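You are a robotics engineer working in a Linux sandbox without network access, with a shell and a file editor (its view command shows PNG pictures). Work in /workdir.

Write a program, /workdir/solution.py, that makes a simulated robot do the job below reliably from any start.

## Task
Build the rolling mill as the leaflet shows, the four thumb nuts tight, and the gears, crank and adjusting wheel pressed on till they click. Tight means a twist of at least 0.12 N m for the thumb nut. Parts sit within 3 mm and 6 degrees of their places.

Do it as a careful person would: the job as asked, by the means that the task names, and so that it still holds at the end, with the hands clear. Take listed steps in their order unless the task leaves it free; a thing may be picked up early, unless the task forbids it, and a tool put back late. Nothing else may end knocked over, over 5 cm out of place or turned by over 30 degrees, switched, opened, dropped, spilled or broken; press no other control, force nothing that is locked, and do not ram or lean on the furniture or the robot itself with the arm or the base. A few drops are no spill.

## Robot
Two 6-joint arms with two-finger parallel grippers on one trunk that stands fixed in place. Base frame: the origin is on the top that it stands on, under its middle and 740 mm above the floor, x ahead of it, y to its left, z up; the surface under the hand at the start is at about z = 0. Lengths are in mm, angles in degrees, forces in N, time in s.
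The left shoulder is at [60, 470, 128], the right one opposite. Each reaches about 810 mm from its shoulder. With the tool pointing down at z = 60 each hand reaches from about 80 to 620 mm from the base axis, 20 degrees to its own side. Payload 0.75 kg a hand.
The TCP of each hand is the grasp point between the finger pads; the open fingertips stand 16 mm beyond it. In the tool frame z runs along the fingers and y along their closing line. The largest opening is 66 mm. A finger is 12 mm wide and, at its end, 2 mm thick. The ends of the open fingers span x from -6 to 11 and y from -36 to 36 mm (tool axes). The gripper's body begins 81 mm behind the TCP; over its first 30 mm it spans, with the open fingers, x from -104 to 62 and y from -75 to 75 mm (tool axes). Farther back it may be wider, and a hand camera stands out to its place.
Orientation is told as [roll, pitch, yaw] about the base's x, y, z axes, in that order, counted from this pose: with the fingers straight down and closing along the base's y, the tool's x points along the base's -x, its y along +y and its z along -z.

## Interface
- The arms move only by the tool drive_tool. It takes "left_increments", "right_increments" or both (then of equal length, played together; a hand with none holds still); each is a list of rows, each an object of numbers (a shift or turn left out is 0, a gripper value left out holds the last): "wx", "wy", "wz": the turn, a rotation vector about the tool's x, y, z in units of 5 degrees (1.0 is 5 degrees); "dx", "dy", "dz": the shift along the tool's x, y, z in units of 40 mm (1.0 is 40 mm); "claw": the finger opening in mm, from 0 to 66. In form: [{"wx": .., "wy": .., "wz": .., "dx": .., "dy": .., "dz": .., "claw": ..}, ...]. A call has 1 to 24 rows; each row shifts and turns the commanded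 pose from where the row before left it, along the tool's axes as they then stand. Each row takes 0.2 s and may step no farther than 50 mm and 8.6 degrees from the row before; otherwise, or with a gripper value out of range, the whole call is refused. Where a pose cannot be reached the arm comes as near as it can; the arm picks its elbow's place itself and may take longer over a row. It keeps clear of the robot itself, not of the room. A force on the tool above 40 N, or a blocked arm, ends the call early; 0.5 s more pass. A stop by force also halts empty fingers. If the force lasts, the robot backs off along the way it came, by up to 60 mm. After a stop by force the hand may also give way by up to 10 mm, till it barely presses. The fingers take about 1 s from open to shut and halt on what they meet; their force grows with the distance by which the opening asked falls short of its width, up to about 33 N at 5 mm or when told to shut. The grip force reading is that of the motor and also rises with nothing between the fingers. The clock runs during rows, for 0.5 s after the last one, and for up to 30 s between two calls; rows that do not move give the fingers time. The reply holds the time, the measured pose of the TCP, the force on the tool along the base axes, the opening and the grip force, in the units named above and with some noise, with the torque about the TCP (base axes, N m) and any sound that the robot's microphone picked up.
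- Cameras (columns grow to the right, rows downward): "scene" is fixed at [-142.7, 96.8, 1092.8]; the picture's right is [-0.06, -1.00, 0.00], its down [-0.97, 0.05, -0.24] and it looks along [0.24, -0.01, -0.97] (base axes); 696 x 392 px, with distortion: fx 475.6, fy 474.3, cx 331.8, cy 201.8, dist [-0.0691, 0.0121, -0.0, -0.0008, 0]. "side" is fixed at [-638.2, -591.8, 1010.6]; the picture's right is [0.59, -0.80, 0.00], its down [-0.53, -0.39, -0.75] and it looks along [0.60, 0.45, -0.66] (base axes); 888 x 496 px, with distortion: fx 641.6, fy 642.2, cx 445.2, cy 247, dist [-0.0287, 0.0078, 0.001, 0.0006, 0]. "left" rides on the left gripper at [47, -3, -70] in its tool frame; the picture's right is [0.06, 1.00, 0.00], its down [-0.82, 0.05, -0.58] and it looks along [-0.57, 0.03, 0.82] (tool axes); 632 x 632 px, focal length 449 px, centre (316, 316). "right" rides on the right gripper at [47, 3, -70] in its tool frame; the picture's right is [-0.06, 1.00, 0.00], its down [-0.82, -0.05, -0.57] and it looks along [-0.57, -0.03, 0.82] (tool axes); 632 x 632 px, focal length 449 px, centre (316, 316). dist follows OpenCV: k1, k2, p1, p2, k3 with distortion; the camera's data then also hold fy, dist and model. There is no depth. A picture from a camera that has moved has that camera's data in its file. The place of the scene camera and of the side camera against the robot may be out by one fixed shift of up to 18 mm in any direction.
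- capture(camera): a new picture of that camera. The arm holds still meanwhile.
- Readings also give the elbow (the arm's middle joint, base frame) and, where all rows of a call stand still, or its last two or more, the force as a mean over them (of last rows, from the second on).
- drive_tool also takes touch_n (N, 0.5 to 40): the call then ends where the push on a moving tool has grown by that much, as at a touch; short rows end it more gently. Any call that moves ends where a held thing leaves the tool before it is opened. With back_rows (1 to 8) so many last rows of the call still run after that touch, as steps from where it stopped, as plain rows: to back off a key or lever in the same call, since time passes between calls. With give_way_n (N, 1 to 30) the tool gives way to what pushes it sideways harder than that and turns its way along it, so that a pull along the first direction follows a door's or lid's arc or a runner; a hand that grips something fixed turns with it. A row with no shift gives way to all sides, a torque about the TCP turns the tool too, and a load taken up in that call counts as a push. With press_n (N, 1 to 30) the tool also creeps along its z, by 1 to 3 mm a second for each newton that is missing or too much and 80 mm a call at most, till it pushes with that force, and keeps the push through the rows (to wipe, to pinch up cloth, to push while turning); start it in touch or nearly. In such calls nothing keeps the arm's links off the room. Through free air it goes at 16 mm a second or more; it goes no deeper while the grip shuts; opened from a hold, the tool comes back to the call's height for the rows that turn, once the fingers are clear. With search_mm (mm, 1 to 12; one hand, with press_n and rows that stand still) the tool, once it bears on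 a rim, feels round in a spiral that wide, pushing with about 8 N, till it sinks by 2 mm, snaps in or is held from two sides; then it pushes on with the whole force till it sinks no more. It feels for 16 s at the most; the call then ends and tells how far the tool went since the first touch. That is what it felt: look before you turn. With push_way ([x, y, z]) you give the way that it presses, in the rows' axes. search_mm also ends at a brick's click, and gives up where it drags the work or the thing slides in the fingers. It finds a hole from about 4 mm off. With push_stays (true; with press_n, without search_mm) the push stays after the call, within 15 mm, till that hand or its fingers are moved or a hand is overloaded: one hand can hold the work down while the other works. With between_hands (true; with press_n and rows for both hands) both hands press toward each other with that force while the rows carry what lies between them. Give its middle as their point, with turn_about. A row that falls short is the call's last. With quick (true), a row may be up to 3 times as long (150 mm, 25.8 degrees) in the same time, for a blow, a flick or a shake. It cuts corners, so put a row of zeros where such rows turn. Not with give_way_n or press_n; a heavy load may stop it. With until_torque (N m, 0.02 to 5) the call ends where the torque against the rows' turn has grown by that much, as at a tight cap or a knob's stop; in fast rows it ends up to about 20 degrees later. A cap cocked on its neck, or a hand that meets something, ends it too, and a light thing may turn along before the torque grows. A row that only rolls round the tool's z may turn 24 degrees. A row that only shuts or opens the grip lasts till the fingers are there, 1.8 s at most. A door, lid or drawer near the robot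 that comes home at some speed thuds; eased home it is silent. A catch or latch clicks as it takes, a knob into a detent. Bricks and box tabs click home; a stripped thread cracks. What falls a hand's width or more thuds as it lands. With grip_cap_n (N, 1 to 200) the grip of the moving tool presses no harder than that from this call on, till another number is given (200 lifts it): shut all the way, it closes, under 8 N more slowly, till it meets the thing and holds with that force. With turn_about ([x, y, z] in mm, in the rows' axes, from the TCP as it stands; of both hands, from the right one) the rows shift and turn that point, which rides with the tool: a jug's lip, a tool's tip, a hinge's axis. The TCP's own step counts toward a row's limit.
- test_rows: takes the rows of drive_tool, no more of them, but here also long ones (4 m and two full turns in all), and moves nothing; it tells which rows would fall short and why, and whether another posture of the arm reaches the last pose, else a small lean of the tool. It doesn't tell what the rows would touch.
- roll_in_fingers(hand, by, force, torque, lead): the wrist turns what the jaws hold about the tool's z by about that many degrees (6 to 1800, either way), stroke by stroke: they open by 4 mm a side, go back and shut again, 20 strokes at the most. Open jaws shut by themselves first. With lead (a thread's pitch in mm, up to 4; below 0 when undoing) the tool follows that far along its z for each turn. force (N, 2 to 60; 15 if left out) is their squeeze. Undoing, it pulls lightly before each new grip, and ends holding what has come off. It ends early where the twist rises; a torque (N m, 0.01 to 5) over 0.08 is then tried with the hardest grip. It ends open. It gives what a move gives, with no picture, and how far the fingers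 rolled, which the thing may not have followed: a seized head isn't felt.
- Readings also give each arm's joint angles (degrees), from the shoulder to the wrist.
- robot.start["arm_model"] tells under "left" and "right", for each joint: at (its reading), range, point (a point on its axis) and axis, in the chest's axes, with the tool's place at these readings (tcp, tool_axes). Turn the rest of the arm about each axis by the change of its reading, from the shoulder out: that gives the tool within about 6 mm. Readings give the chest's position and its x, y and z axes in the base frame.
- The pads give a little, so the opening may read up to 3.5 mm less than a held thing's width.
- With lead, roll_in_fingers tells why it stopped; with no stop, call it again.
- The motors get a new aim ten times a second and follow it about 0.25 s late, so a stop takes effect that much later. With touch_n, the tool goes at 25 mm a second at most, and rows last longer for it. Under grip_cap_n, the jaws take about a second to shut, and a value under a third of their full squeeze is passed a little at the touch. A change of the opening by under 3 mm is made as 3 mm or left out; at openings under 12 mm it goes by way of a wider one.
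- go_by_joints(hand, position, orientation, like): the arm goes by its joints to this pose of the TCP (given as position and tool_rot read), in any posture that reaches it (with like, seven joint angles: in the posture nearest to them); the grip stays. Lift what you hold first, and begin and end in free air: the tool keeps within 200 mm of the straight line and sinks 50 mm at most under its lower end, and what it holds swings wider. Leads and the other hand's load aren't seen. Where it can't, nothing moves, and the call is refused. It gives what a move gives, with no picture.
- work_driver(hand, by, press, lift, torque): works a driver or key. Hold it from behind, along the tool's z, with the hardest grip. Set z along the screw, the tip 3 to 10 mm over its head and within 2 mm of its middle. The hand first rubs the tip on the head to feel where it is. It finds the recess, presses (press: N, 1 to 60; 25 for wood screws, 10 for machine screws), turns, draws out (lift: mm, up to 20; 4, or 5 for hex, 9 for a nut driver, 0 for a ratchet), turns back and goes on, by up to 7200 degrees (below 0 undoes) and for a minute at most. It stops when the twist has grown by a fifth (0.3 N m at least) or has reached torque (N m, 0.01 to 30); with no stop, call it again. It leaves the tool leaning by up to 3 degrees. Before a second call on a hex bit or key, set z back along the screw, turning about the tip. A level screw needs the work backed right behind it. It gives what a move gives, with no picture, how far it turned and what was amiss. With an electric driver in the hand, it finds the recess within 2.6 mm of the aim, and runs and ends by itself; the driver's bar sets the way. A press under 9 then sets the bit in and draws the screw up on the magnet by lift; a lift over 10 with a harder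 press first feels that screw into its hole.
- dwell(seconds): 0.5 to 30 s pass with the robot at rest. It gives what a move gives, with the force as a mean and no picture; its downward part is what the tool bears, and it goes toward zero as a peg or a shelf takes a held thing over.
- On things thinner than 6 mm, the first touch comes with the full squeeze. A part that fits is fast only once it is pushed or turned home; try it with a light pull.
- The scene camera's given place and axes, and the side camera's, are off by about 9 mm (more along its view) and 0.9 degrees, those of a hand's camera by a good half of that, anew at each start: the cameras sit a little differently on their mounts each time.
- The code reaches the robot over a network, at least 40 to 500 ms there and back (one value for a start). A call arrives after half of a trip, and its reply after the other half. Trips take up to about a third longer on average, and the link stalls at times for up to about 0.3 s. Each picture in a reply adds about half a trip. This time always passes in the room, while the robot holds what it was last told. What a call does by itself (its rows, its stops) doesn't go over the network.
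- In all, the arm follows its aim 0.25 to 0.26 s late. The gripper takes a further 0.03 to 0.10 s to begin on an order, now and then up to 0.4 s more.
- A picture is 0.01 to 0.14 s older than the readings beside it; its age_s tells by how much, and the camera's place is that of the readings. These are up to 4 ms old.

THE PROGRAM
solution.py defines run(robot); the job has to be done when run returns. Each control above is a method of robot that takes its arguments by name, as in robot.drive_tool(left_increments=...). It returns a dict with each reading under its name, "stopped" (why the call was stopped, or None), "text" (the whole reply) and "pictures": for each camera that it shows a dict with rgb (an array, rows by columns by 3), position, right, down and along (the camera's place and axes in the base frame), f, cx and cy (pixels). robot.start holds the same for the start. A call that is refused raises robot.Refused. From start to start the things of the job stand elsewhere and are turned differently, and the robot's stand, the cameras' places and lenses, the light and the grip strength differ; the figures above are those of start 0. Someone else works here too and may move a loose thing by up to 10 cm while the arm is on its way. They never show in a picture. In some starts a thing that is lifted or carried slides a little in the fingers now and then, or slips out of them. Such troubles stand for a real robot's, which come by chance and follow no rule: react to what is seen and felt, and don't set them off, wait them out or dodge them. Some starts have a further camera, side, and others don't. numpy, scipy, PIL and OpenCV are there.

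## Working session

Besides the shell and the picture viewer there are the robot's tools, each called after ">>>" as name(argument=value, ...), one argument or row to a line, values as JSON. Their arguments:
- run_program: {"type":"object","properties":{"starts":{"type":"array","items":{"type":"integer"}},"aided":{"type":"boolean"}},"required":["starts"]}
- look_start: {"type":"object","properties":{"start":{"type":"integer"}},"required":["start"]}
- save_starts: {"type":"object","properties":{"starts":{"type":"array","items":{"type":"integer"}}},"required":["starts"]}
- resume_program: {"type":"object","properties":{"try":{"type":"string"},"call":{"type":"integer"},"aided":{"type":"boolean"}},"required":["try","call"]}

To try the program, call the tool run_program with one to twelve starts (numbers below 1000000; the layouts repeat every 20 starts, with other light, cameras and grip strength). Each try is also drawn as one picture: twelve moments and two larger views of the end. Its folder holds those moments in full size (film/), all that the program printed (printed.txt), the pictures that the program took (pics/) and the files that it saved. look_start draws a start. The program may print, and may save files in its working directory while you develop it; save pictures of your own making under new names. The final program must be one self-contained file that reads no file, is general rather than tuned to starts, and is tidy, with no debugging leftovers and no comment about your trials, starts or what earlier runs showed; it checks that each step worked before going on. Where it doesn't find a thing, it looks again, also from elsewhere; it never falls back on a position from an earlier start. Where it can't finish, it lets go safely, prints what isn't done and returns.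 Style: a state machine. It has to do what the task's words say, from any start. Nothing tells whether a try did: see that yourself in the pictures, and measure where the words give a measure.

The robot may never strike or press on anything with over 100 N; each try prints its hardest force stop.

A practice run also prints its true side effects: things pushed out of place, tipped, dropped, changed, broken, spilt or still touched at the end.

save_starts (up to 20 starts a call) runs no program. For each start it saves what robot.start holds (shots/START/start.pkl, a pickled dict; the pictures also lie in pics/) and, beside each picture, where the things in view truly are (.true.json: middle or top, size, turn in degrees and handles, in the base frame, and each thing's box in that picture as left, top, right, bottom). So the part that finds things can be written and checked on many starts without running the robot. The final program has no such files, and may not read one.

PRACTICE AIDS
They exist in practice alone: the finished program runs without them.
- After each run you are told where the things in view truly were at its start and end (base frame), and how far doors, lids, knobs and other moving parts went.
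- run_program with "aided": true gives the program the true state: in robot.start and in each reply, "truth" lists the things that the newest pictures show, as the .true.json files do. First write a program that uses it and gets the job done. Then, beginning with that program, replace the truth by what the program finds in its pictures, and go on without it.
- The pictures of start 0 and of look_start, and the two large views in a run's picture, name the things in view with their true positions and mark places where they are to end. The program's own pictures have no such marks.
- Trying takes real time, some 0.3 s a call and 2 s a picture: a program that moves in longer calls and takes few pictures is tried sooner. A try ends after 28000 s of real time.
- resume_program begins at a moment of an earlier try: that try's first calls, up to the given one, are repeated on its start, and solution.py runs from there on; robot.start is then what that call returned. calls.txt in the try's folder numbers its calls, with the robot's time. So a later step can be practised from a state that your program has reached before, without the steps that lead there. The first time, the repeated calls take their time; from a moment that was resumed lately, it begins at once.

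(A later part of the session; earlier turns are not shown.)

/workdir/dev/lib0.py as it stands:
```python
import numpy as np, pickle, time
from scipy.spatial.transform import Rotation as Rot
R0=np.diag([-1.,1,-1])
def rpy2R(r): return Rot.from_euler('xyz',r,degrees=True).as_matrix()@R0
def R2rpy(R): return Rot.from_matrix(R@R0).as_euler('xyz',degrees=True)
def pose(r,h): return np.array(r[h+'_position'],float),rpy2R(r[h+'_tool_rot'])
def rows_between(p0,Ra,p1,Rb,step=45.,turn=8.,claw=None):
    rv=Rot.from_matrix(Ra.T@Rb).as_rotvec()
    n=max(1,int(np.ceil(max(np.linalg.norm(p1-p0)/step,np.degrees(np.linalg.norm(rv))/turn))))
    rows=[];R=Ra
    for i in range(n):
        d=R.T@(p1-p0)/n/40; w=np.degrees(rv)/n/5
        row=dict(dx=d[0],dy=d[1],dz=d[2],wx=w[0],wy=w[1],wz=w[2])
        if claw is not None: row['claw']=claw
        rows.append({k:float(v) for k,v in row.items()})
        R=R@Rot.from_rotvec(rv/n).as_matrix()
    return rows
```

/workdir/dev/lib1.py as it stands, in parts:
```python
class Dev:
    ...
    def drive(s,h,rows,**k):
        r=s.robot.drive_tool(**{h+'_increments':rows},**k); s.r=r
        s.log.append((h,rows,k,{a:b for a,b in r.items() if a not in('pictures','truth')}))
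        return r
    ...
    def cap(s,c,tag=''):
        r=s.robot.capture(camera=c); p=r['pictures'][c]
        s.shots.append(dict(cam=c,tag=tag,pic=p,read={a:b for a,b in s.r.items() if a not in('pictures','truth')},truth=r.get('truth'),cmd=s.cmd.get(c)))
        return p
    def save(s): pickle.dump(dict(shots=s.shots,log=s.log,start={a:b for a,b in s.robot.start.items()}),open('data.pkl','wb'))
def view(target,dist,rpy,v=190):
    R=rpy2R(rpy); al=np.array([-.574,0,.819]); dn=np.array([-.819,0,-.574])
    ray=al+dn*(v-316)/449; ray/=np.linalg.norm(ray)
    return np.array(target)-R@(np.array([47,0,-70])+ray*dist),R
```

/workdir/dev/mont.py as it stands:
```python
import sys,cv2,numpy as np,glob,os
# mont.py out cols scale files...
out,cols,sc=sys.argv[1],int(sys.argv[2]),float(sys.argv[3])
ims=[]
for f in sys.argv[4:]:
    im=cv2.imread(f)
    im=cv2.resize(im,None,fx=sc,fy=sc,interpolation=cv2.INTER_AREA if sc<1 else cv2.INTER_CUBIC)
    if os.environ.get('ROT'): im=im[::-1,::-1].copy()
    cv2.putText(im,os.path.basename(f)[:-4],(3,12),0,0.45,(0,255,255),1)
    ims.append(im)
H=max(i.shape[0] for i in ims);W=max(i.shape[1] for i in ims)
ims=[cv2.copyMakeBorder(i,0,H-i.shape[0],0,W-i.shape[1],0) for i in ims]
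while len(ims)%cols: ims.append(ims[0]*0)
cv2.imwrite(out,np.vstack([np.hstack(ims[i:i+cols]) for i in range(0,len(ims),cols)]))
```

View /workdir/pics/a.png

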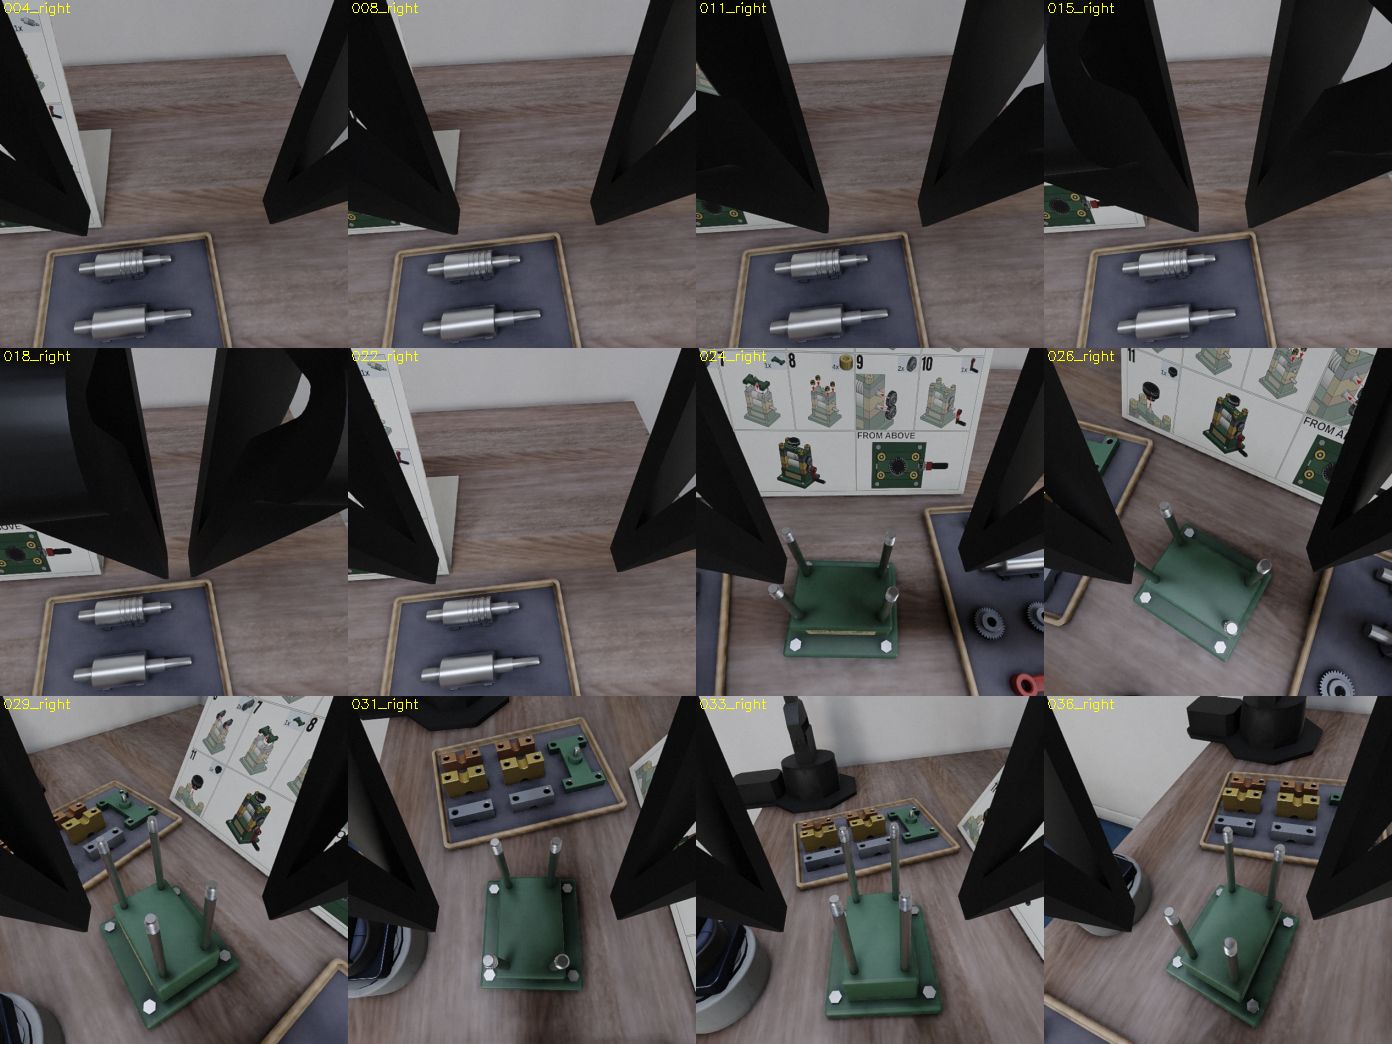

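```bash
cd /workdir; cat > dev/kin.py <<'EOF'
def rx(a): c,s=np.cos(a),np.sin(a); return np.array([[1,0,0],[0,c,-s],[0,s,c]])
def ry(a): c,s=np.cos(a),np.sin(a); return np.array([[c,0,s],[0,1,0],[-s,0,c]])
def rz(a): c,s=np.cos(a),np.sin(a); return np.array([[c,-s,0],[s,c,0],[0,0,1]])
SG={'left':-1,'right':1}
WT=np.array([[0,0,1.],[0,1,0],[-1,0,0]])
def fk(h,q,L=(59.55,300,300,199.7)):
    s=SG[h]; q=np.radians(q)
    if len(q)==7: q=np.delete(q,2)
    R=rz(s*q[0])@ry(q[1]); p=np.array([60,-470*s,128.])+R@[L[0],0,L[1]]
    R=R@ry(q[2]-np.pi/2); p=p+R@[L[2],0,0]
    R=R@rx(s*q[3])@ry(q[4])@rx(s*q[5])
    return p+R@[L[3],0,0],R@WT
def ik(h,p,R):
    s=SG[h]; w=p-199.7*R[:,2]-np.array([60,-470*s,128.])
    a=np.arctan2(w[1],w[0]); r=np.hypot(w[0],w[1]); D=np.hypot(r,w[2]); U=np.hypot(59.55,300)
    c=(U*U+D*D-300*300)/(2*U*D)
    if abs(c)>1: return None
    up=np.arctan2(r,w[2])-np.arccos(c); q2=up-np.arctan2(59.55,300)
    fx,fz=r-U*np.sin(up),w[2]-U*np.cos(up); pit=-np.arctan2(fz,fx)
    M=(rz(a)@ry(pit)).T@R@WT.T
    q5=np.arccos(np.clip(M[0,0],-1,1)); q4=np.arctan2(M[1,0],-M[2,0]); q6=np.arctan2(M[0,1],M[0,2])
    return np.degrees([s*a,q2,pit-q2+np.pi/2,s*q4,q5,s*q6])
EOF
cat > /tmp/t.py <<'EOF'
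exec(open('dev/lib0.py').read());exec(open('dev/kin.py').read())
D=pickle.load(open('runs/004_start8/data.pkl','rb'))
E=[]
for h,rows,k,r in D['log']:
    p,R=pose(r,h); pf,Rf=fk(h,r[h+'_joint angles'])
    q=ik(h,p,R)
    E.append(np.r_[pf-p,np.degrees(Rot.from_matrix(Rf@R.T).as_rotvec()),q-np.delete(r[h+'_joint angles'],2)])
E=np.array(E); np.set_printoptions(precision=2,suppress=True,linewidth=150); print(np.median(E,0),'\n',np.median(abs(E),0),'\n',abs(E).max(0))
for s in D['shots'][:12]:
    p,R=pose(s['read'],s['cam']); c=s['pic']
    print(R.T@(np.array(c['position'])-p),R.T@c['right'],R.T@c['along'],c['f'],s['read'][s['cam']+'_grip_width'],list(c)[:0])
for s in D['shots'][34:38]:
    p,R=pose(s['read'],s['cam']); c=s['pic']
    print(R.T@(np.array(c['position'])-p),R.T@c['right'],R.T@c['along'],c['f'])
np.set_printoptions(precision=5)
for h in('left','right'):
    Ms=[];ps=[]
    for s in D['shots']:
        if s['cam']==h:
            p,R=pose(s['read'],s['cam']); c=s['pic']; Ms.append(R.T@np.array([c['right'],c['down'],c['along']]).T); ps.append(R.T@(np.array(c['position'])-p))
    print(h,np.median(ps,0),'\n',np.median(Ms,0))
import glob
print([ (pickle.load(open(f,'rb'))['pictures']['left']['f'],pickle.load(open(f,'rb'))['pictures']['right']['cx']) for f in glob.glob('shots/*/start.pkl')])
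EOF
python3 /tmp/t.py
```

```text
Traceback (most recent call last):
  File "/tmp/t.py", line 7, in <module>
    E.append(np.r_[pf-p,np.degrees(Rot.from_matrix(Rf@R.T).as_rotvec()),q-np.delete(r[h+'_joint angles'],2)])
                                                                        ~^~~~~~~~~~~~~~~~~~~~~~~~~~~~~~~~~~
TypeError: unsupported operand type(s) for -: 'NoneType' and 'float'
```

```bash
cd /workdir; sed -i 's/    q=ik(h,p,R)/    q=ik(h,p,R)\n    if q is None: continue/' /tmp/t.py; python3 /tmp/t.py
```

```text
[-0.04 -0.01  0.03  0.   -0.01 -0.    0.    0.    0.01 -0.   -0.01  0.05] 
 [0.25 0.15 0.19 0.04 0.04 0.06 0.03 0.04 0.05 0.04 0.06 0.05] 
 [0.59 0.48 0.73 0.18 0.15 0.13 0.1  0.67 1.33 0.14 0.74 0.12]
[ 47.08   3.69 -70.01] [-0.06  1.   -0.  ] [-0.57 -0.03  0.82] 449.3 66.0 []
[ 46.86   3.83 -69.88] [-0.06  1.   -0.  ] [-0.57 -0.03  0.82] 449.3 50.1 []
[ 46.71   3.58 -69.93] [-0.06  1.   -0.  ] [-0.57 -0.03  0.82] 449.3 34.1 []
[ 46.81   3.68 -69.93] [-0.06  1.    0.  ] [-0.57 -0.03  0.82] 449.3 17.9 []
[ 46.82   3.76 -70.05] [-0.06  1.    0.  ] [-0.58 -0.04  0.82] 449.3 8.1 []
[ 46.72   3.54 -70.05] [-0.06  1.   -0.  ] [-0.57 -0.03  0.82] 449.3 65.7 []
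[ 46.83   4.73 -70.28] [-0.06  1.   -0.  ] [-0.57 -0.03  0.82] 449.3 65.7 []
[ 46.69   3.61 -70.21] [-0.06  1.   -0.  ] [-0.57 -0.03  0.82] 449.3 65.7 []
[ 46.82   2.74 -69.54] [-0.06  1.    0.  ] [-0.57 -0.03  0.82] 449.3 65.7 []
[ 45.87   1.99 -70.43] [-0.06  1.    0.  ] [-0.57 -0.03  0.82] 449.3 65.7 []
[ 47.31   2.77 -69.42] [-0.06  1.   -0.  ] [-0.58 -0.03  0.82] 449.3 65.7 []
[ 46.57   1.79 -70.57] [-0.06  1.   -0.  ] [-0.57 -0.03  0.82] 449.3 65.7 []
[ 46.52  -1.89 -70.08] [0.06 1.   0.  ] [-0.58  0.03  0.82] 449.3
[ 46.38  -2.13 -70.13] [0.06 1.   0.  ] [-0.57  0.03  0.82] 449.3
[ 46.42  -1.99 -70.08] [0.06 1.   0.  ] [-0.57  0.03  0.82] 449.3
[ 46.58  -2.03 -70.43] [ 0.06  1.   -0.  ] [-0.57  0.03  0.82] 449.3
left [ 46.5793   -3.63455 -70.20986] 
 [[ 0.05991 -0.81675 -0.57398]
 [ 0.99821  0.04893  0.03413]
 [ 0.00008 -0.57496  0.81814]]
right [ 47.83124   2.78771 -70.049  ] 
 [[-0.0596  -0.81657 -0.57421]
 [ 0.99824 -0.04876 -0.03407]
 [-0.00012 -0.57518  0.81804]]
[(449.3, 316.0), (449.3, 316.0), (449.3, 316.0), (449.3, 316.0), (449.3, 316.0), (449.3, 316.0), (449.3, 316.0), (449.3, 316.0), (449.3, 316.0), (449.3, 316.0), (449.3, 316.0), (449.3, 316.0), (449.3, 316.0), (449.3, 316.0), (449.3, 316.0), (449.3, 316.0), (449.3, 316.0), (449.3, 316.0), (449.3, 316.0), (449.3, 316.0)]
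```

```bash
cd /workdir; cat > /tmp/t.py <<'EOF'
exec(open('dev/lib0.py').read());exec(open('dev/kin.py').read())
np.set_printoptions(precision=4,suppress=True,linewidth=150)
for i in range(0,20,3):
    s=pickle.load(open(f'shots/{i}/start.pkl','rb'))
    for h in('left','right'):
        p,R=pose(s,h); c=s['pictures'][h]
        print(i,h,R.T@(np.array(c['position'])-p),R.T@c['right'],R.T@c['along'],s['arm_model'][h]['point'][1])
EOF
python3 /tmp/t.py
cat >> dev/lib1.py <<'EOF'
LIM=np.array([[-175,175],[-104,70],[2,178],[-175,175],[-105,126],[-175,175]])
def okq(q,m=3): return q is not None and (q>LIM[:,0]+m).all() and (q<LIM[:,1]-m).all()
def jmv(s,h,p,R,claw=None):
    p=np.array(p,float); R=np.array(R,float)
    if R.shape==(3,): R=rpy2R(R)
    q0=ik(h,*s.cmd[h]); q1=ik(h,p,R)
    if not okq(q1): print('skip',h,p,q1); return None
    n=1
    while True:
        P=[s.cmd[h]]+[fk(h,q0+(q1-q0)*t) for t in np.linspace(0,1,n+1)[1:-1]]+[(p,R)]
        rows=sum([rows_between(*P[i],*P[i+1],claw=claw) for i in range(n)],[])
        if len(rows)==n: break
        n+=1
    rows+=[{},{}]
    for i in range(0,len(rows),24):
        tr=s.robot.test_rows(**{h+'_increments':rows[i:i+24]})
        if 'short' in tr['text']:
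            print(h,p,tr['text'])
            if i==0: return None
            raise RuntimeError('short')
        r=s.drive(h,rows[i:i+24])
    s.cmd[h]=(p,R)
    print(h,np.round(p,1),np.round(R2rpy(R),1),'->',r[h+'_position'],r[h+'_tool_rot'],r[h+'_wrist_force'],r['stopped'], r['t'])
    if r['stopped'] or np.linalg.norm(r[h+'_position']-p)>20: raise RuntimeError('off')
    return r
Dev.jmv=jmv
EOF
cat dev/lib0.py dev/kin.py dev/lib1.py > solution.py; cat >> solution.py <<'EOF'
def run(robot):
  d=Dev(robot)
  try:
    F=np.array([173,8,60.])
    for h,sg in(('right',-1),('left',1)):
        d.jmv(h,[250,sg*280,280],[0,0,0]); d.cap(h,'home')
        for dist,pitch,yaw in[(260,0,0),(240,10,30),(240,-10,60),(240,10,90),(240,-15,90),(240,0,120),(240,15,150),(260,0,90),(300,10,0),(280,0,45),(240,-15,0)]:
            p,R=view(F,dist,[0,pitch,-sg*yaw]); p[2]=max(p[2],185)
            if d.jmv(h,p,R): d.cap(h,'frame')
        d.jmv(h,[200,sg*200,250],[0,0,-sg*60])
        if h=='right':
            for pit,dist in((-50,230),(-60,210)):
                p,R=view(F+[0,0,15],dist,[0,pit,90],v=230); d.jmv(h,p+[0,0,80],R); 
                if d.jmv(h,p,R): d.cap(h,'frame')
                d.jmv(h,p+[0,0,80],R)
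            d.jmv(h,[200,sg*200,250],[0,0,60])
            T=[[245,-230,20],[147,-240,15],[90,-240,15],[33,-240,15]]
        else: T=[[257,254,20],[177,240,20],[94,224,20]]
        for t in T:
            for dist,pitch,yaw in[(230,15,0),(170,0,30),(170,10,90),(170,-20,90)]:
                p,R=view(t,dist,[0,pitch,-sg*yaw]); p[2]=max(p[2],95)
                if d.jmv(h,p,R): d.cap(h,'tray')
        d.jmv(h,[200,sg*280,250],[0,0,0])
        d.jmv(h,[280,sg*380,280],[0,0,0])
    d.jmv('left',[210,160,220],[0,0,0])
    d.jmv('right',[210,-160,260],[0,-55,90]); d.cap('right','hand')
    d.jmv('left',[210,160,220],[0,0,-90]); d.cap('right','hand')
    d.jmv('left',[210,160,220],[0,0,-180],claw=18); d.cap('right','hand')
    d.jmv('left',[210,160,220],[0,0,-90]);d.jmv('left',[210,160,220],[0,0,0]);d.jmv('left',[210,160,220],[0,0,90]); d.cap('right','hand')
    d.cap('scene'); d.cap('side')
  finally: d.save()
EOF
```

```text
0 left [ 48.0583  -3.     -70.2904] [0.0595 0.9982 0.0007] [-0.5737  0.0336  0.8184] [60.0, 470.0, 0.0]
0 right [ 47.7853   2.5138 -69.7882] [-0.0608  0.9981 -0.0001] [-0.5729 -0.0348  0.8188] [60.0, -470.0, 0.0]
3 left [ 47.3143  -1.8807 -70.0574] [0.0591 0.9982 0.0009] [-0.5724  0.0332  0.8193] [60.0, 470.0, 0.0]
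3 right [ 47.4983   3.4146 -69.9814] [-0.0593  0.9982  0.0012] [-0.5732 -0.0349  0.8187] [60.0, -470.0, 0.0]
6 left [ 47.8506  -3.7    -69.8943] [ 0.0603  0.9982 -0.0008] [-0.5752  0.0354  0.8173] [60.0, 470.0, 0.0]
6 right [ 47.7749   2.0512 -70.1604] [-0.0604  0.9981 -0.001 ] [-0.5742 -0.034   0.8179] [60.0, -470.0, 0.0]
9 left [ 46.6547  -2.1776 -70.1212] [0.0592 0.9982 0.0006] [-0.5744  0.0337  0.8179] [60.0, 470.0, 0.0]
9 right [ 46.9055   3.6878 -70.4994] [-0.0591  0.9982  0.0007] [-0.5751 -0.0346  0.8173] [60.0, -470.0, 0.0]
12 left [ 46.5476  -1.4356 -70.0219] [0.0579 0.9984 0.0005] [-0.5728  0.0328  0.8189] [60.0, 470.0, 0.0]
12 right [ 47.2433   3.4925 -70.2252] [-0.061   0.9981  0.0005] [-0.5735 -0.0355  0.8184] [60.0, -470.0, 0.0]
15 left [ 49.5273  -2.3    -68.6619] [ 0.0594  0.9982 -0.0007] [-0.5734  0.0346  0.8185] [60.0, 470.0, 0.0]
15 right [ 47.8476   3.4917 -70.1205] [-0.0599  0.9982 -0.0006] [-0.574  -0.0339  0.8182] [60.0, -470.0, 0.0]
18 left [ 47.2811  -3.8    -70.2252] [ 0.0605  0.9982 -0.0007] [-0.5736  0.0353  0.8184] [60.0, 470.0, 0.0]
18 right [ 47.1004   1.7253 -69.9951] [-0.058   0.9984 -0.0008] [-0.5746 -0.0327  0.8178] [60.0, -470.0, 0.0]
```

>>> run_program(
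  starts=[8],
)

```text
start 8: the program crashed; ended at 168 s after 176 calls; force stops 0; side effects: none; picture: runs/005_start8/film.png
truly, at the start (base frame, mm): mill frame middle [173.0, 8.0, 73.0], turned -94.0 degrees; bottom bearing middle [84.0, 275.0, 16.0], turned -80.0 degrees; bottom bearing middle [168.0, 291.0, 16.0], turned -80.0 degrees; spacer bearing middle [94.0, 224.0, 23.0], turned -80.0 degrees; spacer bearing middle [177.0, 240.0, 23.0], turned -80.0 degrees; pressure block middle [103.0, 173.0, 17.0], turned -80.0 degrees; pressure block middle [187.0, 189.0, 17.0], turned -80.0 degrees; plain roller middle [216.0, -234.0, 22.0], turned 3.0 degrees; grooved roller middle [280.0, -222.0, 22.0], turned 3.0 degrees; yoke middle [257.0, 254.0, 22.0], turned -80.0 degrees; thumb nut middle [29.0, -160.0, 13.0], turned -87.0 degrees; thumb nut middle [31.0, -212.0, 13.0], turned -87.0 degrees; thumb nut middle [34.0, -264.0, 13.0], turned -87.0 degrees; thumb nut middle [37.0, -316.0, 13.0], turned -87.0 degrees; gear middle [145.0, -158.0, 13.0], turned -87.0 degrees; gear middle [148.0, -224.0, 13.0], turned -87.0 degrees
truly, at the end (base frame, mm): mill frame middle [173.0, 8.0, 73.0], turned -94.0 degrees; bottom bearing middle [84.0, 275.0, 16.0], turned -80.0 degrees; bottom bearing middle [168.0, 291.0, 16.0], turned -80.0 degrees; spacer bearing middle [94.0, 224.0, 23.0], turned -80.0 degrees; spacer bearing middle [177.0, 240.0, 23.0], turned -80.0 degrees; pressure block middle [103.0, 173.0, 17.0], turned -80.0 degrees; pressure block middle [187.0, 189.0, 17.0], turned -80.0 degrees; plain roller middle [216.0, -234.0, 22.0], turned 3.0 degrees; grooved roller middle [280.0, -222.0, 22.0], turned 3.0 degrees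; yoke middle [257.0, 254.0, 22.0], turned -80.0 degrees; thumb nut middle [29.0, -160.0, 13.0], turned -87.0 degrees; thumb nut middle [31.0, -212.0, 13.0], turned -87.0 degrees; thumb nut middle [34.0, -264.0, 13.0], turned -87.0 degrees; thumb nut middle [37.0, -316.0, 13.0], turned -87.0 degrees; gear middle [145.0, -158.0, 13.0], turned -87.0 degrees; gear middle [148.0, -224.0, 13.0], turned -87.0 degrees
t [158.4   8.  278.9] [ 0. 10.  0.] -> [157.3, 7.9, 272.5] [1.0, 9.2, -0.5] [-2.6, 8.7, -3.9] None 125.4
left [140.6  40.4 254.2] [  0.   0. -45.] -> [142.0, 37.8, 241.4] [1.9, 0.8, -44.5] [2.1, -8.0, 2.0] None 128.2
left [101.1   8.  202.7] [  0. -15.   0.] -> [102.8, 8.3, 197.3] [0.7, -16.0, -0.4] [0.1, -1.5, 1.5] None 131.0
left [200. 200. 250.] [  0.   0. -60.] -> [201.2, 197.9, 246.6] [1.0, 0.5, -59.9] [1.4, -3.6, 1.7] None 134.1
left [266.8 254.  169.6] [ 0. 15.  0.] -> [268.8, 254.3, 170.8] [0.2, 14.1, -0.8] [0.5, -0.3, 1.6] None 136.8
left [248.9 258.7 110.4] [  0.   0. -30.] -> [251.6, 258.9, 106.9] [0.7, 0.2, -29.8] [2.1, -2.7, -0.7] None 139.3
left [257.  247.5 110.6] [  0.  10. -90.] -> [258.4, 251.9, 109.5] [0.5, 10.6, -89.5] [-1.1, 3.4, -0.2] None 142.3
left [257.  293.7 101.8] [  0. -20. -90.] -> [259.6, 294.1, 100.4] [0.2, -19.3, -90.1] [3.1, -3.1, -0.5] None 144.7
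left [186.8 240.  169.6] [ 0. 15.  0.] -> [187.9, 242.9, 166.5] [0.6, 14.4, 0.0] [-1.9, 3.2, -1.8] None 148.8
left [168.9 244.7 110.4] [  0.   0. -30.] -> [172.2, 245.5, 108.0] [1.0, 0.0, -29.8] [1.5, -3.6, -0.7] None 151.2
left [177.  233.5 110.6] [  0.  10. -90.] -> [179.0, 238.0, 107.8] [0.7, 10.8, -89.5] [-1.0, 3.2, -1.1] None 154.2
left [177.  279.7 101.8] [  0. -20. -90.] -> [179.7, 281.2, 101.1] [0.9, -19.2, -90.6] [1.8, -2.3, 0.6] None 156.6
left [103.8 224.  169.6] [ 0. 15.  0.] -> [106.0, 227.6, 164.8] [0.8, 14.0, 0.0] [-2.2, 2.5, -0.9] None 160.6
left [ 85.9 228.7 110.4] [  0.   0. -30.] -> [89.4, 228.7, 107.2] [0.8, -0.4, -29.8] [1.3, -2.1, 1.0] None 163.1
left [ 94.  217.5 110.6] [  0.  10. -90.] -> [95.9, 220.8, 106.1] [1.0, 10.8, -89.9] [-0.4, 1.5, 0.7] None 166.1
left [ 94.  263.7 101.8] [  0. -20. -90.] -> [95.1, 261.8, 95.6] [0.1, -14.7, -90.6] [-2.6, 0.0, -2.6] stopped in row 6 (left hand): the arm was blocked (upper arm on something outside); the commanded pose is now the measured one 168.2
Traceback (most recent call last):
  File "solution.py", line 111, in run
    if d.jmv(h,p,R): d.cap(h,'tray')
       ~~~~~^^^^^^^
  File "solution.py", line 87, in jmv
    if r['stopped'] or np.linalg.norm(r[h+'_position']-p)>20: raise RuntimeError('off')
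                                                              ^^^^^^^^^^^^^^^^^^^^^^^^^
RuntimeError: off
```

```bash
cd /workdir/runs/005_start8; grep -E "would|skip" printed.txt | cut -c1-220; python3 -c "
import pickle
D=pickle.load(open('data.pkl','rb'))
for h,rows,k,r in D['log'][-4:]: print(r[h+'_elbow'],r[h+'_joint angles'],r['stopped'])
for i,s in enumerate(D['shots']): print(i,s['cam'][0],s['tag'],end='; ')
"; ls film; cd /workdir; python3 dev/mont.py pics/a.png 4 0.5 $(for i in 0 1 2 3 4 5 6 7 8 9 10 11 12 13 14 15 16 17 18 19; do echo shots/$i/pics/000_scene.png; done)
```

```text
skip right [158.3936908    8.         278.91671295] [ 74.44323881  43.08282457  12.5961799   11.99904147 126.42184166
[49.9, 496.0, 433.0] [68.9, -16.4, 0.0, 120.7, 13.0, 81.8, 66.2] None
[57.1, 497.9, 433.1] [83.7, -16.5, 0.0, 131.2, -0.9, 65.7, 54.2] None
[62.1, 451.1, 432.9] [83.6, -7.7, 0.0, 123.6, -2.3, 74.8, -5.6] None
[36.0, 579.0, 413.0] [77.4, -32.6, 0.0, 147.0, 4.1, 51.3, -15.4] stopped in row 6 (left hand): the arm was blocked (upper arm on something outside); the commanded pose is now the measured one
0 r home; 1 r frame; 2 r frame; 3 r frame; 4 r frame; 5 r frame; 6 r frame; 7 r frame; 8 r frame; 9 r frame; 10 r frame; 11 r frame; 12 r frame; 13 r tray; 14 r tray; 15 r tray; 16 r tray; 17 r tray; 18 r tray; 19 r tray; 20 r tray; 21 r tray; 22 r tray; 23 r tray; 24 r tray; 25 r tray; 26 r tray; 27 r tray; 28 r tray; 29 l home; 30 l frame; 31 l frame; 32 l frame; 33 l frame; 34 l frame; 35 l frame; 36 l frame; 37 l frame; 38 l frame; 39 l frame; 40 l frame; 41 l tray; 42 l tray; 43 l tray; 44 l tray; 45 l tray; 46 l tray; 47 l tray; 48 l tray; 49 l tray; 50 l tray; 51 l tray; 00_0s.png
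01_10s.png
02_28s.png
03_39s.png
04_53s.png
05_70s.png
06_81s.png
07_99s.png
08_111s.png
09_125s.png
10_151s.png
11_168s.png
```

View /workdir/pics/a.png

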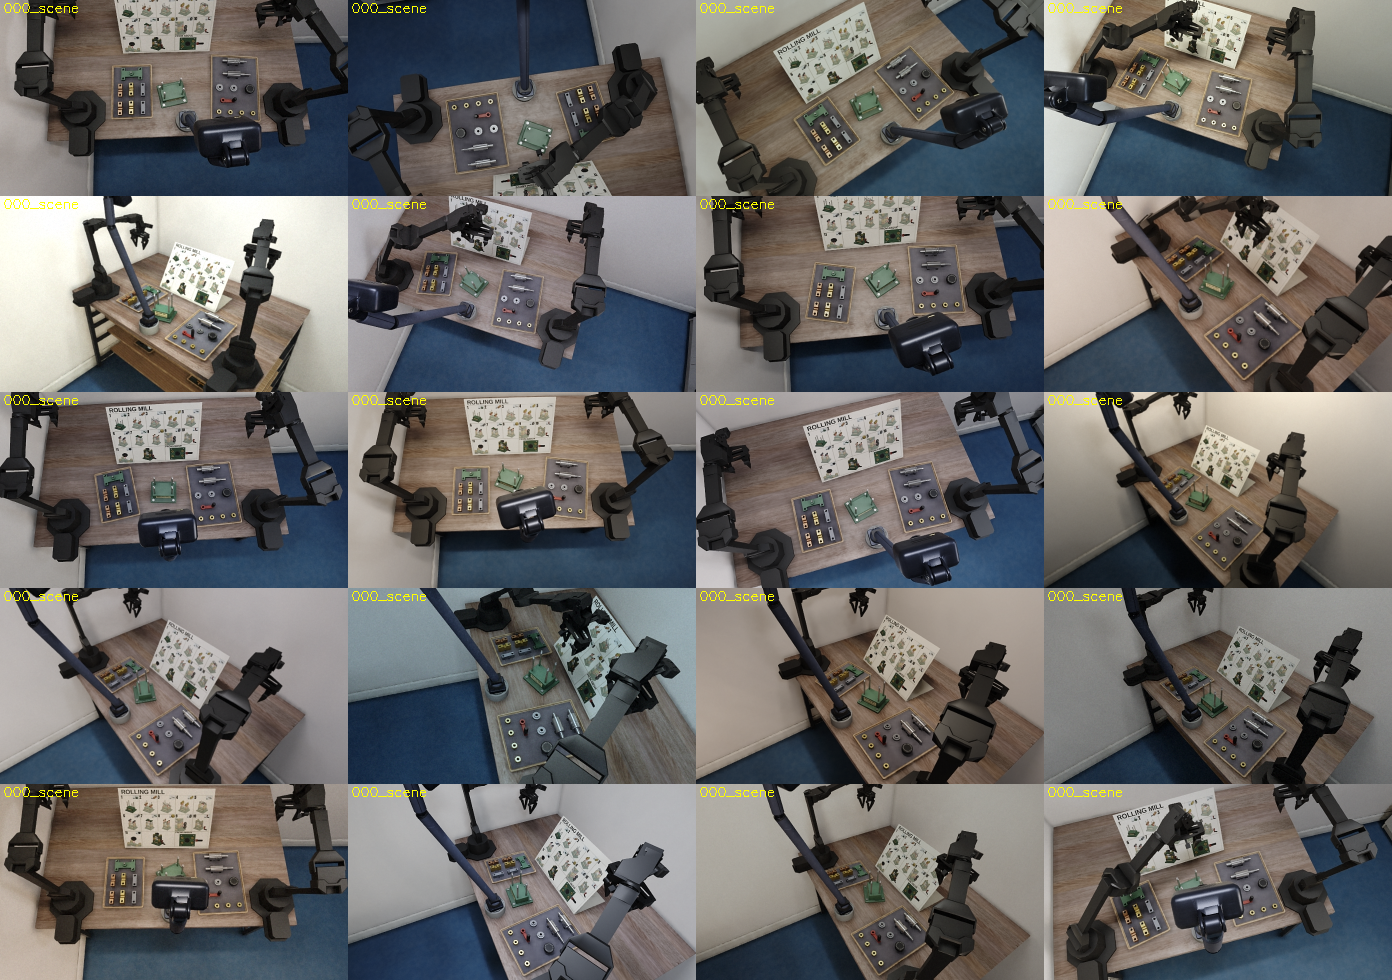

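```bash
cd /workdir; cat > dev/sfm.py <<'EOF'
import sys,cv2
exec(open('dev/lib0.py').read());exec(open('dev/kin.py').read())
from scipy.optimize import least_squares
import scipy.sparse as sp, scipy.sparse.linalg as spl
run=sys.argv[1]
D=pickle.load(open(run+'/data.pkl','rb')); S=[s for s in D['shots'] if s['cam'] in SG and s['tag']!='hand']
sift=cv2.SIFT_create(nfeatures=2500,contrastThreshold=0.012)
K=[];Ds=[];C=[];Rc=[]
for s in S:
    g=cv2.cvtColor(s['pic']['rgb'],cv2.COLOR_RGB2GRAY)
    m=cv2.erode((cv2.GaussianBlur(g,(0,0),6)>28).astype(np.uint8),np.ones((15,15)))
    k,d=sift.detectAndCompute(g,m); K.append(np.array([x.pt for x in k])); Ds.append(d)
    c=s['pic']; C.append(c['position']); Rc.append(Rot.from_matrix(np.array([c['right'],c['down'],c['along']]).T).as_matrix())
C=np.array(C);Rc=np.array(Rc);f=449.3;c0=315.5
def rays(i,uv): 
    r=np.c_[(uv-c0)/f,np.ones(len(uv))]@Rc[i].T; return r/np.linalg.norm(r,axis=1)[:,None]
par={}
def find(x):
    while par.setdefault(x,x)!=x: par[x]=par[par[x]]; x=par[x]
    return x
bf=cv2.BFMatcher()
G=[]
for i in range(len(S)):
    r=rays(i,K[i]); G.append(C[i]+r*(-(C[i][2]-10)/np.minimum(r[:,2],-.05))[:,None])
for i in range(len(S)):
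    for j in range(i+1,len(S)):
        if np.linalg.norm(np.median(G[i],0)-np.median(G[j],0))>300: continue
        m=[a for a,b in bf.knnMatch(Ds[i],Ds[j],2) if a.distance<.75*b.distance]
        if len(m)<15: continue
        a=np.array([x.queryIdx for x in m]);b=np.array([x.trainIdx for x in m])
        E,ok=cv2.findEssentialMat(K[i][a],K[j][b],focal=f,pp=(c0,c0),threshold=.8)
        if ok is None or ok.sum()<15: continue
        for x,y in zip(a[ok[:,0]>0],b[ok[:,0]>0]): par[find((i,x))]=find((j,y))
T={}
for x in list(par): T.setdefault(find(x),[]).append(x)
T=[t for t in T.values() if len(t)>=3 and len({i for i,_ in t})==len(t)]
X=[];obs=[]
for t in T:
    A=np.zeros((3,3));b=np.zeros(3)
    for i,k in t:
        r=rays(i,K[i][k:k+1])[0];M=np.eye(3)-np.outer(r,r);A+=M;b+=M@C[i]
    if np.linalg.eigvalsh(A)[0]<0.02: continue
    x=np.linalg.solve(A,b)
    if x[2]<-60 or x[2]>300 or abs(x[0])>700 or abs(x[1])>700: continue
    for i,k in t: obs.append((i,len(X),*K[i][k]))
    X.append(x)
X=np.array(X);obs=np.array(obs);ci=obs[:,0].astype(int);pi=obs[:,1].astype(int);uv=obs[:,2:]
print(len(X),len(obs),np.bincount(ci))
C0=C.copy();Rc0=Rc.copy();n=len(S)
def sk(v): return np.cross(np.eye(3)[None],v[:,None,:])
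for it in range(40):
    sc=max(0.5,20*0.8**it)
    d=X[pi]-C[ci];Y=np.einsum('nji,nj->ni',Rc[ci],d);r=Y[:,:2]/Y[:,2:]*f+c0-uv
    w=1/np.sqrt(1+(r**2).sum(1)/sc**2)/.4
    Jp=np.zeros((len(r),2,3));Jp[:,0,0]=Jp[:,1,1]=f/Y[:,2];Jp[:,:,2]=-f*Y[:,:2]/Y[:,2:]**2
    JX=Jp@Rc[ci].transpose(0,2,1);Jw=JX@sk(d)
    J=np.concatenate([-JX,Jw,JX],2)*w[:,None,None]
    cols=np.c_[ci[:,None]*6+np.arange(6),6*n+pi[:,None]*3+np.arange(3)]
    Jm=sp.csr_matrix((J.ravel(),(np.repeat(np.arange(2*len(r)),9),np.repeat(cols,2,0).ravel())),shape=(2*len(r),6*n+3*len(X)))
    pw=np.r_[np.tile([1/15.]*3+[1/.1]*3,n),np.zeros(3*len(X))]**2
    pr=np.r_[np.c_[C-C0,Rot.from_matrix(Rc@Rc0.transpose(0,2,1)).as_rotvec()].ravel(),np.zeros(3*len(X))]
    H=(Jm.T@Jm+sp.diags(pw+1e-4)).tocsr();g=Jm.T@(r*w[:,None]).ravel()+pw*pr
    A=H[:6*n,:6*n].toarray();B=H[:6*n,6*n:];V=H[6*n:,6*n:].tobsr((3,3));Vi=sp.bsr_matrix((np.linalg.inv(V.data),V.indices,V.indptr))
    dc=-np.linalg.solve(A-(B@Vi@B.T).toarray(),g[:6*n]-B@(Vi@g[6*n:]));dx=-Vi@(g[6*n:]+B.T@dc)
    dc=dc.reshape(-1,6);C+=dc[:,:3];Rc=Rot.from_rotvec(dc[:,3:]).as_matrix()@Rc;X+=dx.reshape(-1,3)
print('median px',np.median(np.linalg.norm(r,axis=1)))
pickle.dump(dict(C=C,Rc=Rc,C0=C0,Rc0=Rc0,X=X,obs=obs,r=r),open(run+'/sfm.pkl','wb'))
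np.set_printoptions(precision=1,suppress=True,linewidth=150)
for i in range(n): print(i,S[i]['cam'][0],C[i]-C0[i],np.degrees(Rot.from_matrix(Rc[i]@Rc0[i].T).as_rotvec()),(np.linalg.norm(r[ci==i],axis=1)<1).sum())
print(np.histogram(X[:,2],np.arange(-20,30,2)))
EOF
time python3 dev/sfm.py runs/005_start8
```

```text
1451 6461 [155 325 247 212  98  87  50  54  94 257 319  78  87 154  74  73  20 140
 108  76  61  62 105  72  49  46  55  22  40  71 306 269 215 212 143  71
  70 198 340 329 247  69  87  80  51  84 107  74  45  64  86  23]
median px 0.23152421541107182
0 r [-0.9 -2.6  1. ] [ 1.3  3.1 -0.8] 143
1 r [12.6 -6.1  3.4] [-1.6  2.9 -0.7] 290
2 r [11.7 -5.   5.1] [-1.1  2.9 -0.2] 217
3 r [ 6.4 -1.8  1.7] [-1.3  3.1 -1.9] 197
4 r [ 6.8 -3.7  2.8] [-1.3  3.  -0.6] 76
5 r [ 2.3 -1.4  0.8] [-0.6  3.3 -1.7] 77
6 r [ 4.6 -4.6  0.2] [-0.9  3.8 -1. ] 39
7 r [ 4.2 -8.  -2.6] [-1.5  3.1 -1.6] 42
8 r [ 3.9 -3.3  1.7] [-1.   3.1 -1.1] 79
9 r [ 8.1 -3.7  2.8] [-1.4  3.  -0.8] 226
10 r [14.4 -4.4  1.4] [-2.3  2.7 -2.2] 286
11 r [2.9 8.8 6. ] [ 3.   3.  -1.2] 60
12 r [10.2 11.7 10.5] [ 4.9  1.4 -2.4] 74
13 r [ 4.1 -1.   4.4] [ 1.5  3.1 -1.6] 124
14 r [4.3 1.3 1.5] [ 0.8  3.1 -2.8] 66
15 r [-1.2 -0.7 -0.4] [ 0.5  3.1 -3.2] 65
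16 r [-1.9  5.5  1.8] [ 2.4  3.  -2.2] 18
17 r [ 4.6 -0.2  2.1] [ 0.7  3.3 -1.6] 123
18 r [ 5.1 -0.7  0.1] [-0.3  3.  -2.7] 89
19 r [-0.6 -0.2 -1.3] [-0.6  2.9 -3.2] 61
20 r [-3.4  5.5 -1. ] [ 1.   3.3 -2.2] 48
21 r [ 4.7 -0.3  0.8] [-0.2  3.2 -1.5] 46
22 r [ 5.9 -0.8 -0.8] [-1.4  2.7 -2.7] 81
23 r [ 0.9 -0.6 -1.8] [-1.3  2.7 -3. ] 55
24 r [-2.1  2.5 -3.4] [-0.6  3.1 -2.3] 37
25 r [ 1.1 -8.7 -3.3] [-0.4  2.2 -0.4] 25
26 r [ 7.3 -1.1 -1.6] [-2.4  2.  -2.8] 43
27 r [ 4.3 -2.  -2.4] [-1.9  2.4 -2.6] 19
28 r [ 1.3 -0.5 -4.4] [-2.4  2.  -2.9] 31
29 l [-3.7 -3.8 -2.3] [ 0.  -3.4 -0.4] 57
30 l [-7.5 -3.4 -4.2] [-1.2 -3.  -0.3] 273
31 l [-9.6 -2.5 -3.7] [-1.  -3.  -0.1] 241
32 l [-8.5  1.5 -3.5] [-1.2 -2.6 -0.9] 187
33 l [-12.3   2.4  -1.9] [-0.8 -3.  -0.3] 187
34 l [-7.8  3.7 -1.5] [-0.7 -2.7 -0.8] 134
35 l [-7.8  5.2  0.1] [-0.6 -2.8 -0.5] 53
36 l [-8.3  7.5  0.8] [-1.  -2.9 -0.6] 65
37 l [-10.2   2.9  -2.1] [-0.8 -2.9 -0.4] 172
38 l [-8.9 -3.9 -3.6] [-1.  -2.9  0.2] 308
39 l [-9.4 -0.7 -3.7] [-1.2 -2.7 -0.3] 297
40 l [-7.  -2.3 -4. ] [-1.7 -2.8 -1. ] 221
41 l [-3.  -4.2 -2.1] [ 0.4 -3.6 -0.6] 59
42 l [-3.6 -2.5 -2.6] [-0.1 -3.6 -1.1] 75
43 l [-2.4  1.4  2. ] [ 0.  -2.7 -1.3] 62
44 l [-1.   5.5  0.9] [ 0.8 -2.4 -1.1] 37
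45 l [-2.8 -3.5 -4.7] [ 0.  -3.7 -0.6] 69
46 l [-4.  -2.1 -5.9] [-0.7 -3.7 -1.2] 94
47 l [-3.6  3.6  7. ] [ 0.3 -2.1 -1.1] 58
48 l [-2.8  8.4  4.5] [ 0.8 -2.6 -0.9] 32
49 l [-3.3 -2.6 -7.9] [-0.6 -3.8 -0.6] 56
50 l [-2.5 -0.1 -6.1] [-1.4 -2.8 -1.4] 72
51 l [ 7.8 15.2 19.6] [ 0.1  0.9 -3. ] 8
(array([  0,   1,   0,   1,   4,  10,  13,  21,  52, 210, 118, 169,  53,  30,  12,  11,  23,  23,  18,  15,  13,  22,  13,  13]), array([-20, -18, -16, -14, -12, -10,  -8,  -6,  -4,  -2,   0,   2,   4,   6,   8,  10,  12,  14,  16,  18,  20,  22,  24,  26,  28]))
real	4m50.327s
user	5m15.626s
sys	0m1.713s
```

```bash
cd /workdir; cat > /tmp/t.py <<'EOF'
exec(open('dev/lib0.py').read());exec(open('dev/kin.py').read())
from scipy.optimize import least_squares
np.set_printoptions(precision=2,suppress=True,linewidth=170)
run='runs/005_start8'
D=pickle.load(open(run+'/data.pkl','rb')); S=[s for s in D['shots'] if s['cam'] in SG and s['tag']!='hand']
B=pickle.load(open(run+'/sfm.pkl','rb'))
def mount(h):
    R=rz(np.radians(3.43*SG[h])); return R@[47,0,-70],R@np.array([[0,-.818,-.5752],[1,0,0],[0,-.5752,.818]])
def torq(h,q):
    # unit lever arms
    s=SG[h]; q=np.radians(q)
    R1=rz(s*q[0]); R2=R1@ry(q[1]); o=np.array([60,-470*s,128.]); e=o+R2@[59.55,0,300]
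    R3=R2@ry(q[2]-np.pi/2); w=e+R3@[300,0,0]; R4=R3@rx(s*q[3]); R5=R4@ry(q[4]); R6=R5@rx(s*q[5])
    ms=[(.8,o+R2@[20,0,206]),(.32,e+R3@[105,0,0]),(.41,e+R3@[250,0,0]),(.12,w+R5@[47,0,0]),(.6,w+R6@[115,0,10])]
    ax=[s*R1[:,2],R2[:,1],R3[:,1],s*R3[:,0],R5[:,1],s*R5[:,0]]; pt=[o,o,e,e,w,w]; first=[0,0,1,2,3,4]
    return np.array([sum(a@np.cross(c-p,[0,0,-9.81*m])/1000 for m,c in ms[k:]) for a,p,k in zip(ax,pt,first)])
Q=[]
for i,s in enumerate(S):
    h=s['cam'];t,M=mount(h);M=Rot.from_matrix(M).as_matrix();R=B['Rc0'][i]@M.T;Q.append(ik(h,B['C0'][i]-R@t,R))
TQ=[torq(s['cam'],q) for s,q in zip(S,Q)]
use=[i for i in range(len(S)) if i not in(51,25,16,27)]
def res(x,comp,pr=True):
    out=[]
    for i in use:
        h=S[i]['cam'];y=x[7:25] if h=='right' else x[25:43]
        t,M=mount(h);M=Rot.from_matrix(M).as_matrix()
        p,R=fk(h,Q[i]+y[:6]+comp*y[12:18]*TQ[i]); C=p+R@(t+y[6:9]);Rc=R@Rot.from_rotvec(y[9:12],degrees=True).as_matrix()@M
        G=Rot.from_rotvec(x[3:6],degrees=True).as_matrix()
        Cs=G@(B['C'][i]-[170,0,0])*(1+x[6]/100)+[170,0,0]+x[:3]
        out.append(np.r_[C-Cs,np.degrees(Rot.from_matrix(Rc@(G@B['Rc'][i]).T).as_rotvec())*4])
    if not pr: return np.array(out)/[1,1,1,4,4,4]
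    pw=np.r_[[3]*6,[4]*3,[.5]*3,[1]*6]
    return np.r_[np.ravel(out),x[7:25]/pw*.5,x[25:43]/pw*.5]
for comp in(0,1):
    r=least_squares(res,np.zeros(43),args=(comp,),loss='soft_l1')
    x=r.x;print('gauge',x[:7]);print('R',x[7:25]);print('L',x[25:]);E=res(x,comp,False);print(np.median(abs(E),0),E.std(0))
for i,e in list(zip(use,E))[::2]: print(i,e,TQ[i])
pickle.dump(x,open(run+'/kinfit.pkl','wb'))
EOF
time python3 /tmp/t.py
```

```text
gauge [-6.6  -3.85  3.21 -0.18  0.99 -0.17 -0.06]
R [-1.93 -0.74 -0.13  3.73  3.21 -0.23 -4.58  1.09  2.63 -0.08 -0.19 -0.02  0.   -0.   -0.   -0.   -0.   -0.  ]
L [ 1.38 -0.5   0.39 -1.84 -1.23  0.75  2.07 -5.28 -0.3   0.36 -0.15  0.03  0.    0.    0.    0.    0.    0.  ]
[0.34 0.43 0.45 0.09 0.1  0.09] [0.68 0.91 1.77 0.19 0.21 0.14]
gauge [-6.9  -4.49  3.21 -0.26  0.94 -0.21 -0.04]
R [-1.87 -1.19  0.31  3.69  3.26 -0.12 -4.53  1.24  2.64 -0.02 -0.12 -0.02 -0.    0.06 -0.11 -0.16  0.14 -0.  ]
L [ 1.46 -0.64 -0.11 -1.86 -1.22  0.8   1.95 -5.34  0.36  0.35 -0.18  0.03  0.    0.01  0.14  0.47  0.58  0.02]
[0.31 0.41 0.41 0.06 0.07 0.1 ] [0.69 0.83 1.71 0.18 0.2  0.14]
0 [-0.29 -0.69  0.94  0.02 -0.04  0.03] [ 0.    2.75  3.45  0.05  0.05 -0.  ]
2 [-0.26  0.24 -0.43 -0.01  0.03  0.09] [ 0.    7.57  3.28 -0.03 -0.06 -0.  ]
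4 [ 0.71  0.11 -0.43  0.01  0.14  0.2 ] [ 0.    7.78  3.2   0.02 -0.08 -0.  ]
6 [-2.57 -0.16  0.99 -0.02 -0.4  -0.  ] [ 0.    6.7   3.46 -0.03  0.03  0.  ]
8 [ 0.15 -0.04  0.4  -0.06  0.12  0.13] [ 0.    6.55  3.46 -0.    0.04 -0.  ]
10 [-0.03 -0.43 -0.39  0.15 -0.06  0.19] [ 0.    6.85  3.43  0.25 -0.01 -0.  ]
12 [ 0.27 -0.   -0.14  0.16 -0.02 -0.11] [ 0.    3.04  2.79 -0.22 -0.5  -0.  ]
14 [-0.54  0.38  0.34 -0.1  -0.08 -0.07] [ 0.    3.54  3.2   0.03  0.05 -0.  ]
17 [-0.38 -0.28  0.41 -0.01 -0.07 -0.05] [ 0.    2.82  3.26 -0.1  -0.08 -0.  ]
19 [-0.05  0.12 -0.07 -0.01 -0.01  0.02] [ 0.    3.17  3.03  0.03 -0.07 -0.  ]
21 [ 0.13 -0.73  0.36  0.07  0.   -0.06] [ 0.    2.3   3.29 -0.11 -0.06 -0.  ]
23 [-0.31  0.38  0.09 -0.07  0.02 -0.12] [ 0.    2.94  3.01  0.02 -0.08 -0.  ]
26 [ 0.76  1.41 -0.82  0.09  0.   -0.19] [ 0.    2.19  3.16  0.06  0.02 -0.  ]
29 [-0.08 -0.01 -0.34  0.15 -0.03  0.1 ] [ 0.    2.83  3.45  0.05  0.03 -0.  ]
31 [-0.73 -0.67 -0.05  0.02 -0.1   0.11] [ 0.    7.17  3.34 -0.03 -0.06 -0.  ]
33 [ 1.03  0.08  0.29 -0.15  0.19  0.07] [ 0.    7.31  3.31  0.03 -0.08 -0.  ]
35 [-0.23 -0.2   0.03  0.06  0.02  0.12] [ 0.    6.32  3.48 -0.03  0.03  0.  ]
37 [ 0.37  0.19  0.32 -0.02  0.14  0.06] [ 0.    6.16  3.48 -0.    0.04 -0.  ]
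39 [-0.94 -0.3  -0.24 -0.02 -0.14  0.08] [ 0.    6.19  3.44  0.05  0.03 -0.  ]
41 [-0.07  0.43 -0.23  0.14  0.12 -0.07] [ 0.    3.97  3.27 -0.07 -0.1  -0.  ]
43 [-1.3   1.21 -1.21 -0.2  -0.25 -0.03] [ 0.    3.87  3.09  0.05 -0.06 -0.  ]
45 [ 0.1   0.93  0.57  0.04  0.17 -0.13] [ 0.    3.08  3.27 -0.09 -0.09 -0.  ]
47 [-0.3  -0.09 -8.43 -1.   -0.72 -0.28] [ 0.    3.32  3.05  0.04 -0.07 -0.  ]
49 [ 0.77  0.88  2.27  0.03  0.36 -0.1 ] [ 0.    2.57  3.3  -0.11 -0.06 -0.  ]
real	0m22.148s
user	0m25.327s
sys	0m0.179s
```

```bash
cd /workdir; cat > dev/show.py <<'EOF'
import pickle,cv2,numpy as np,sys
def crop_mont(ims,out,cols):
    H=max(i.shape[0] for i in ims);W=max(i.shape[1] for i in ims)
    ims=[cv2.copyMakeBorder(i,0,H-i.shape[0],0,W-i.shape[1],0) for i in ims]
    while len(ims)%cols: ims.append(ims[0]*0)
    cv2.imwrite(out,np.vstack([np.hstack(ims[i:i+cols]) for i in range(0,len(ims),cols)])[:,:,::-1])
def gam(im,g=.7): return (255*(im/255.)**g).astype(np.uint8)
EOF
python3 -c "
exec(open('dev/show.py').read())
S=pickle.load(open('runs/005_start8/data.pkl','rb'))['shots']
crop_mont([gam(S[i]['pic']['rgb'][::-1,::-1]) for i in (10,12,20,48)],'pics/a.png',2)"
```

```text
(no output)
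```

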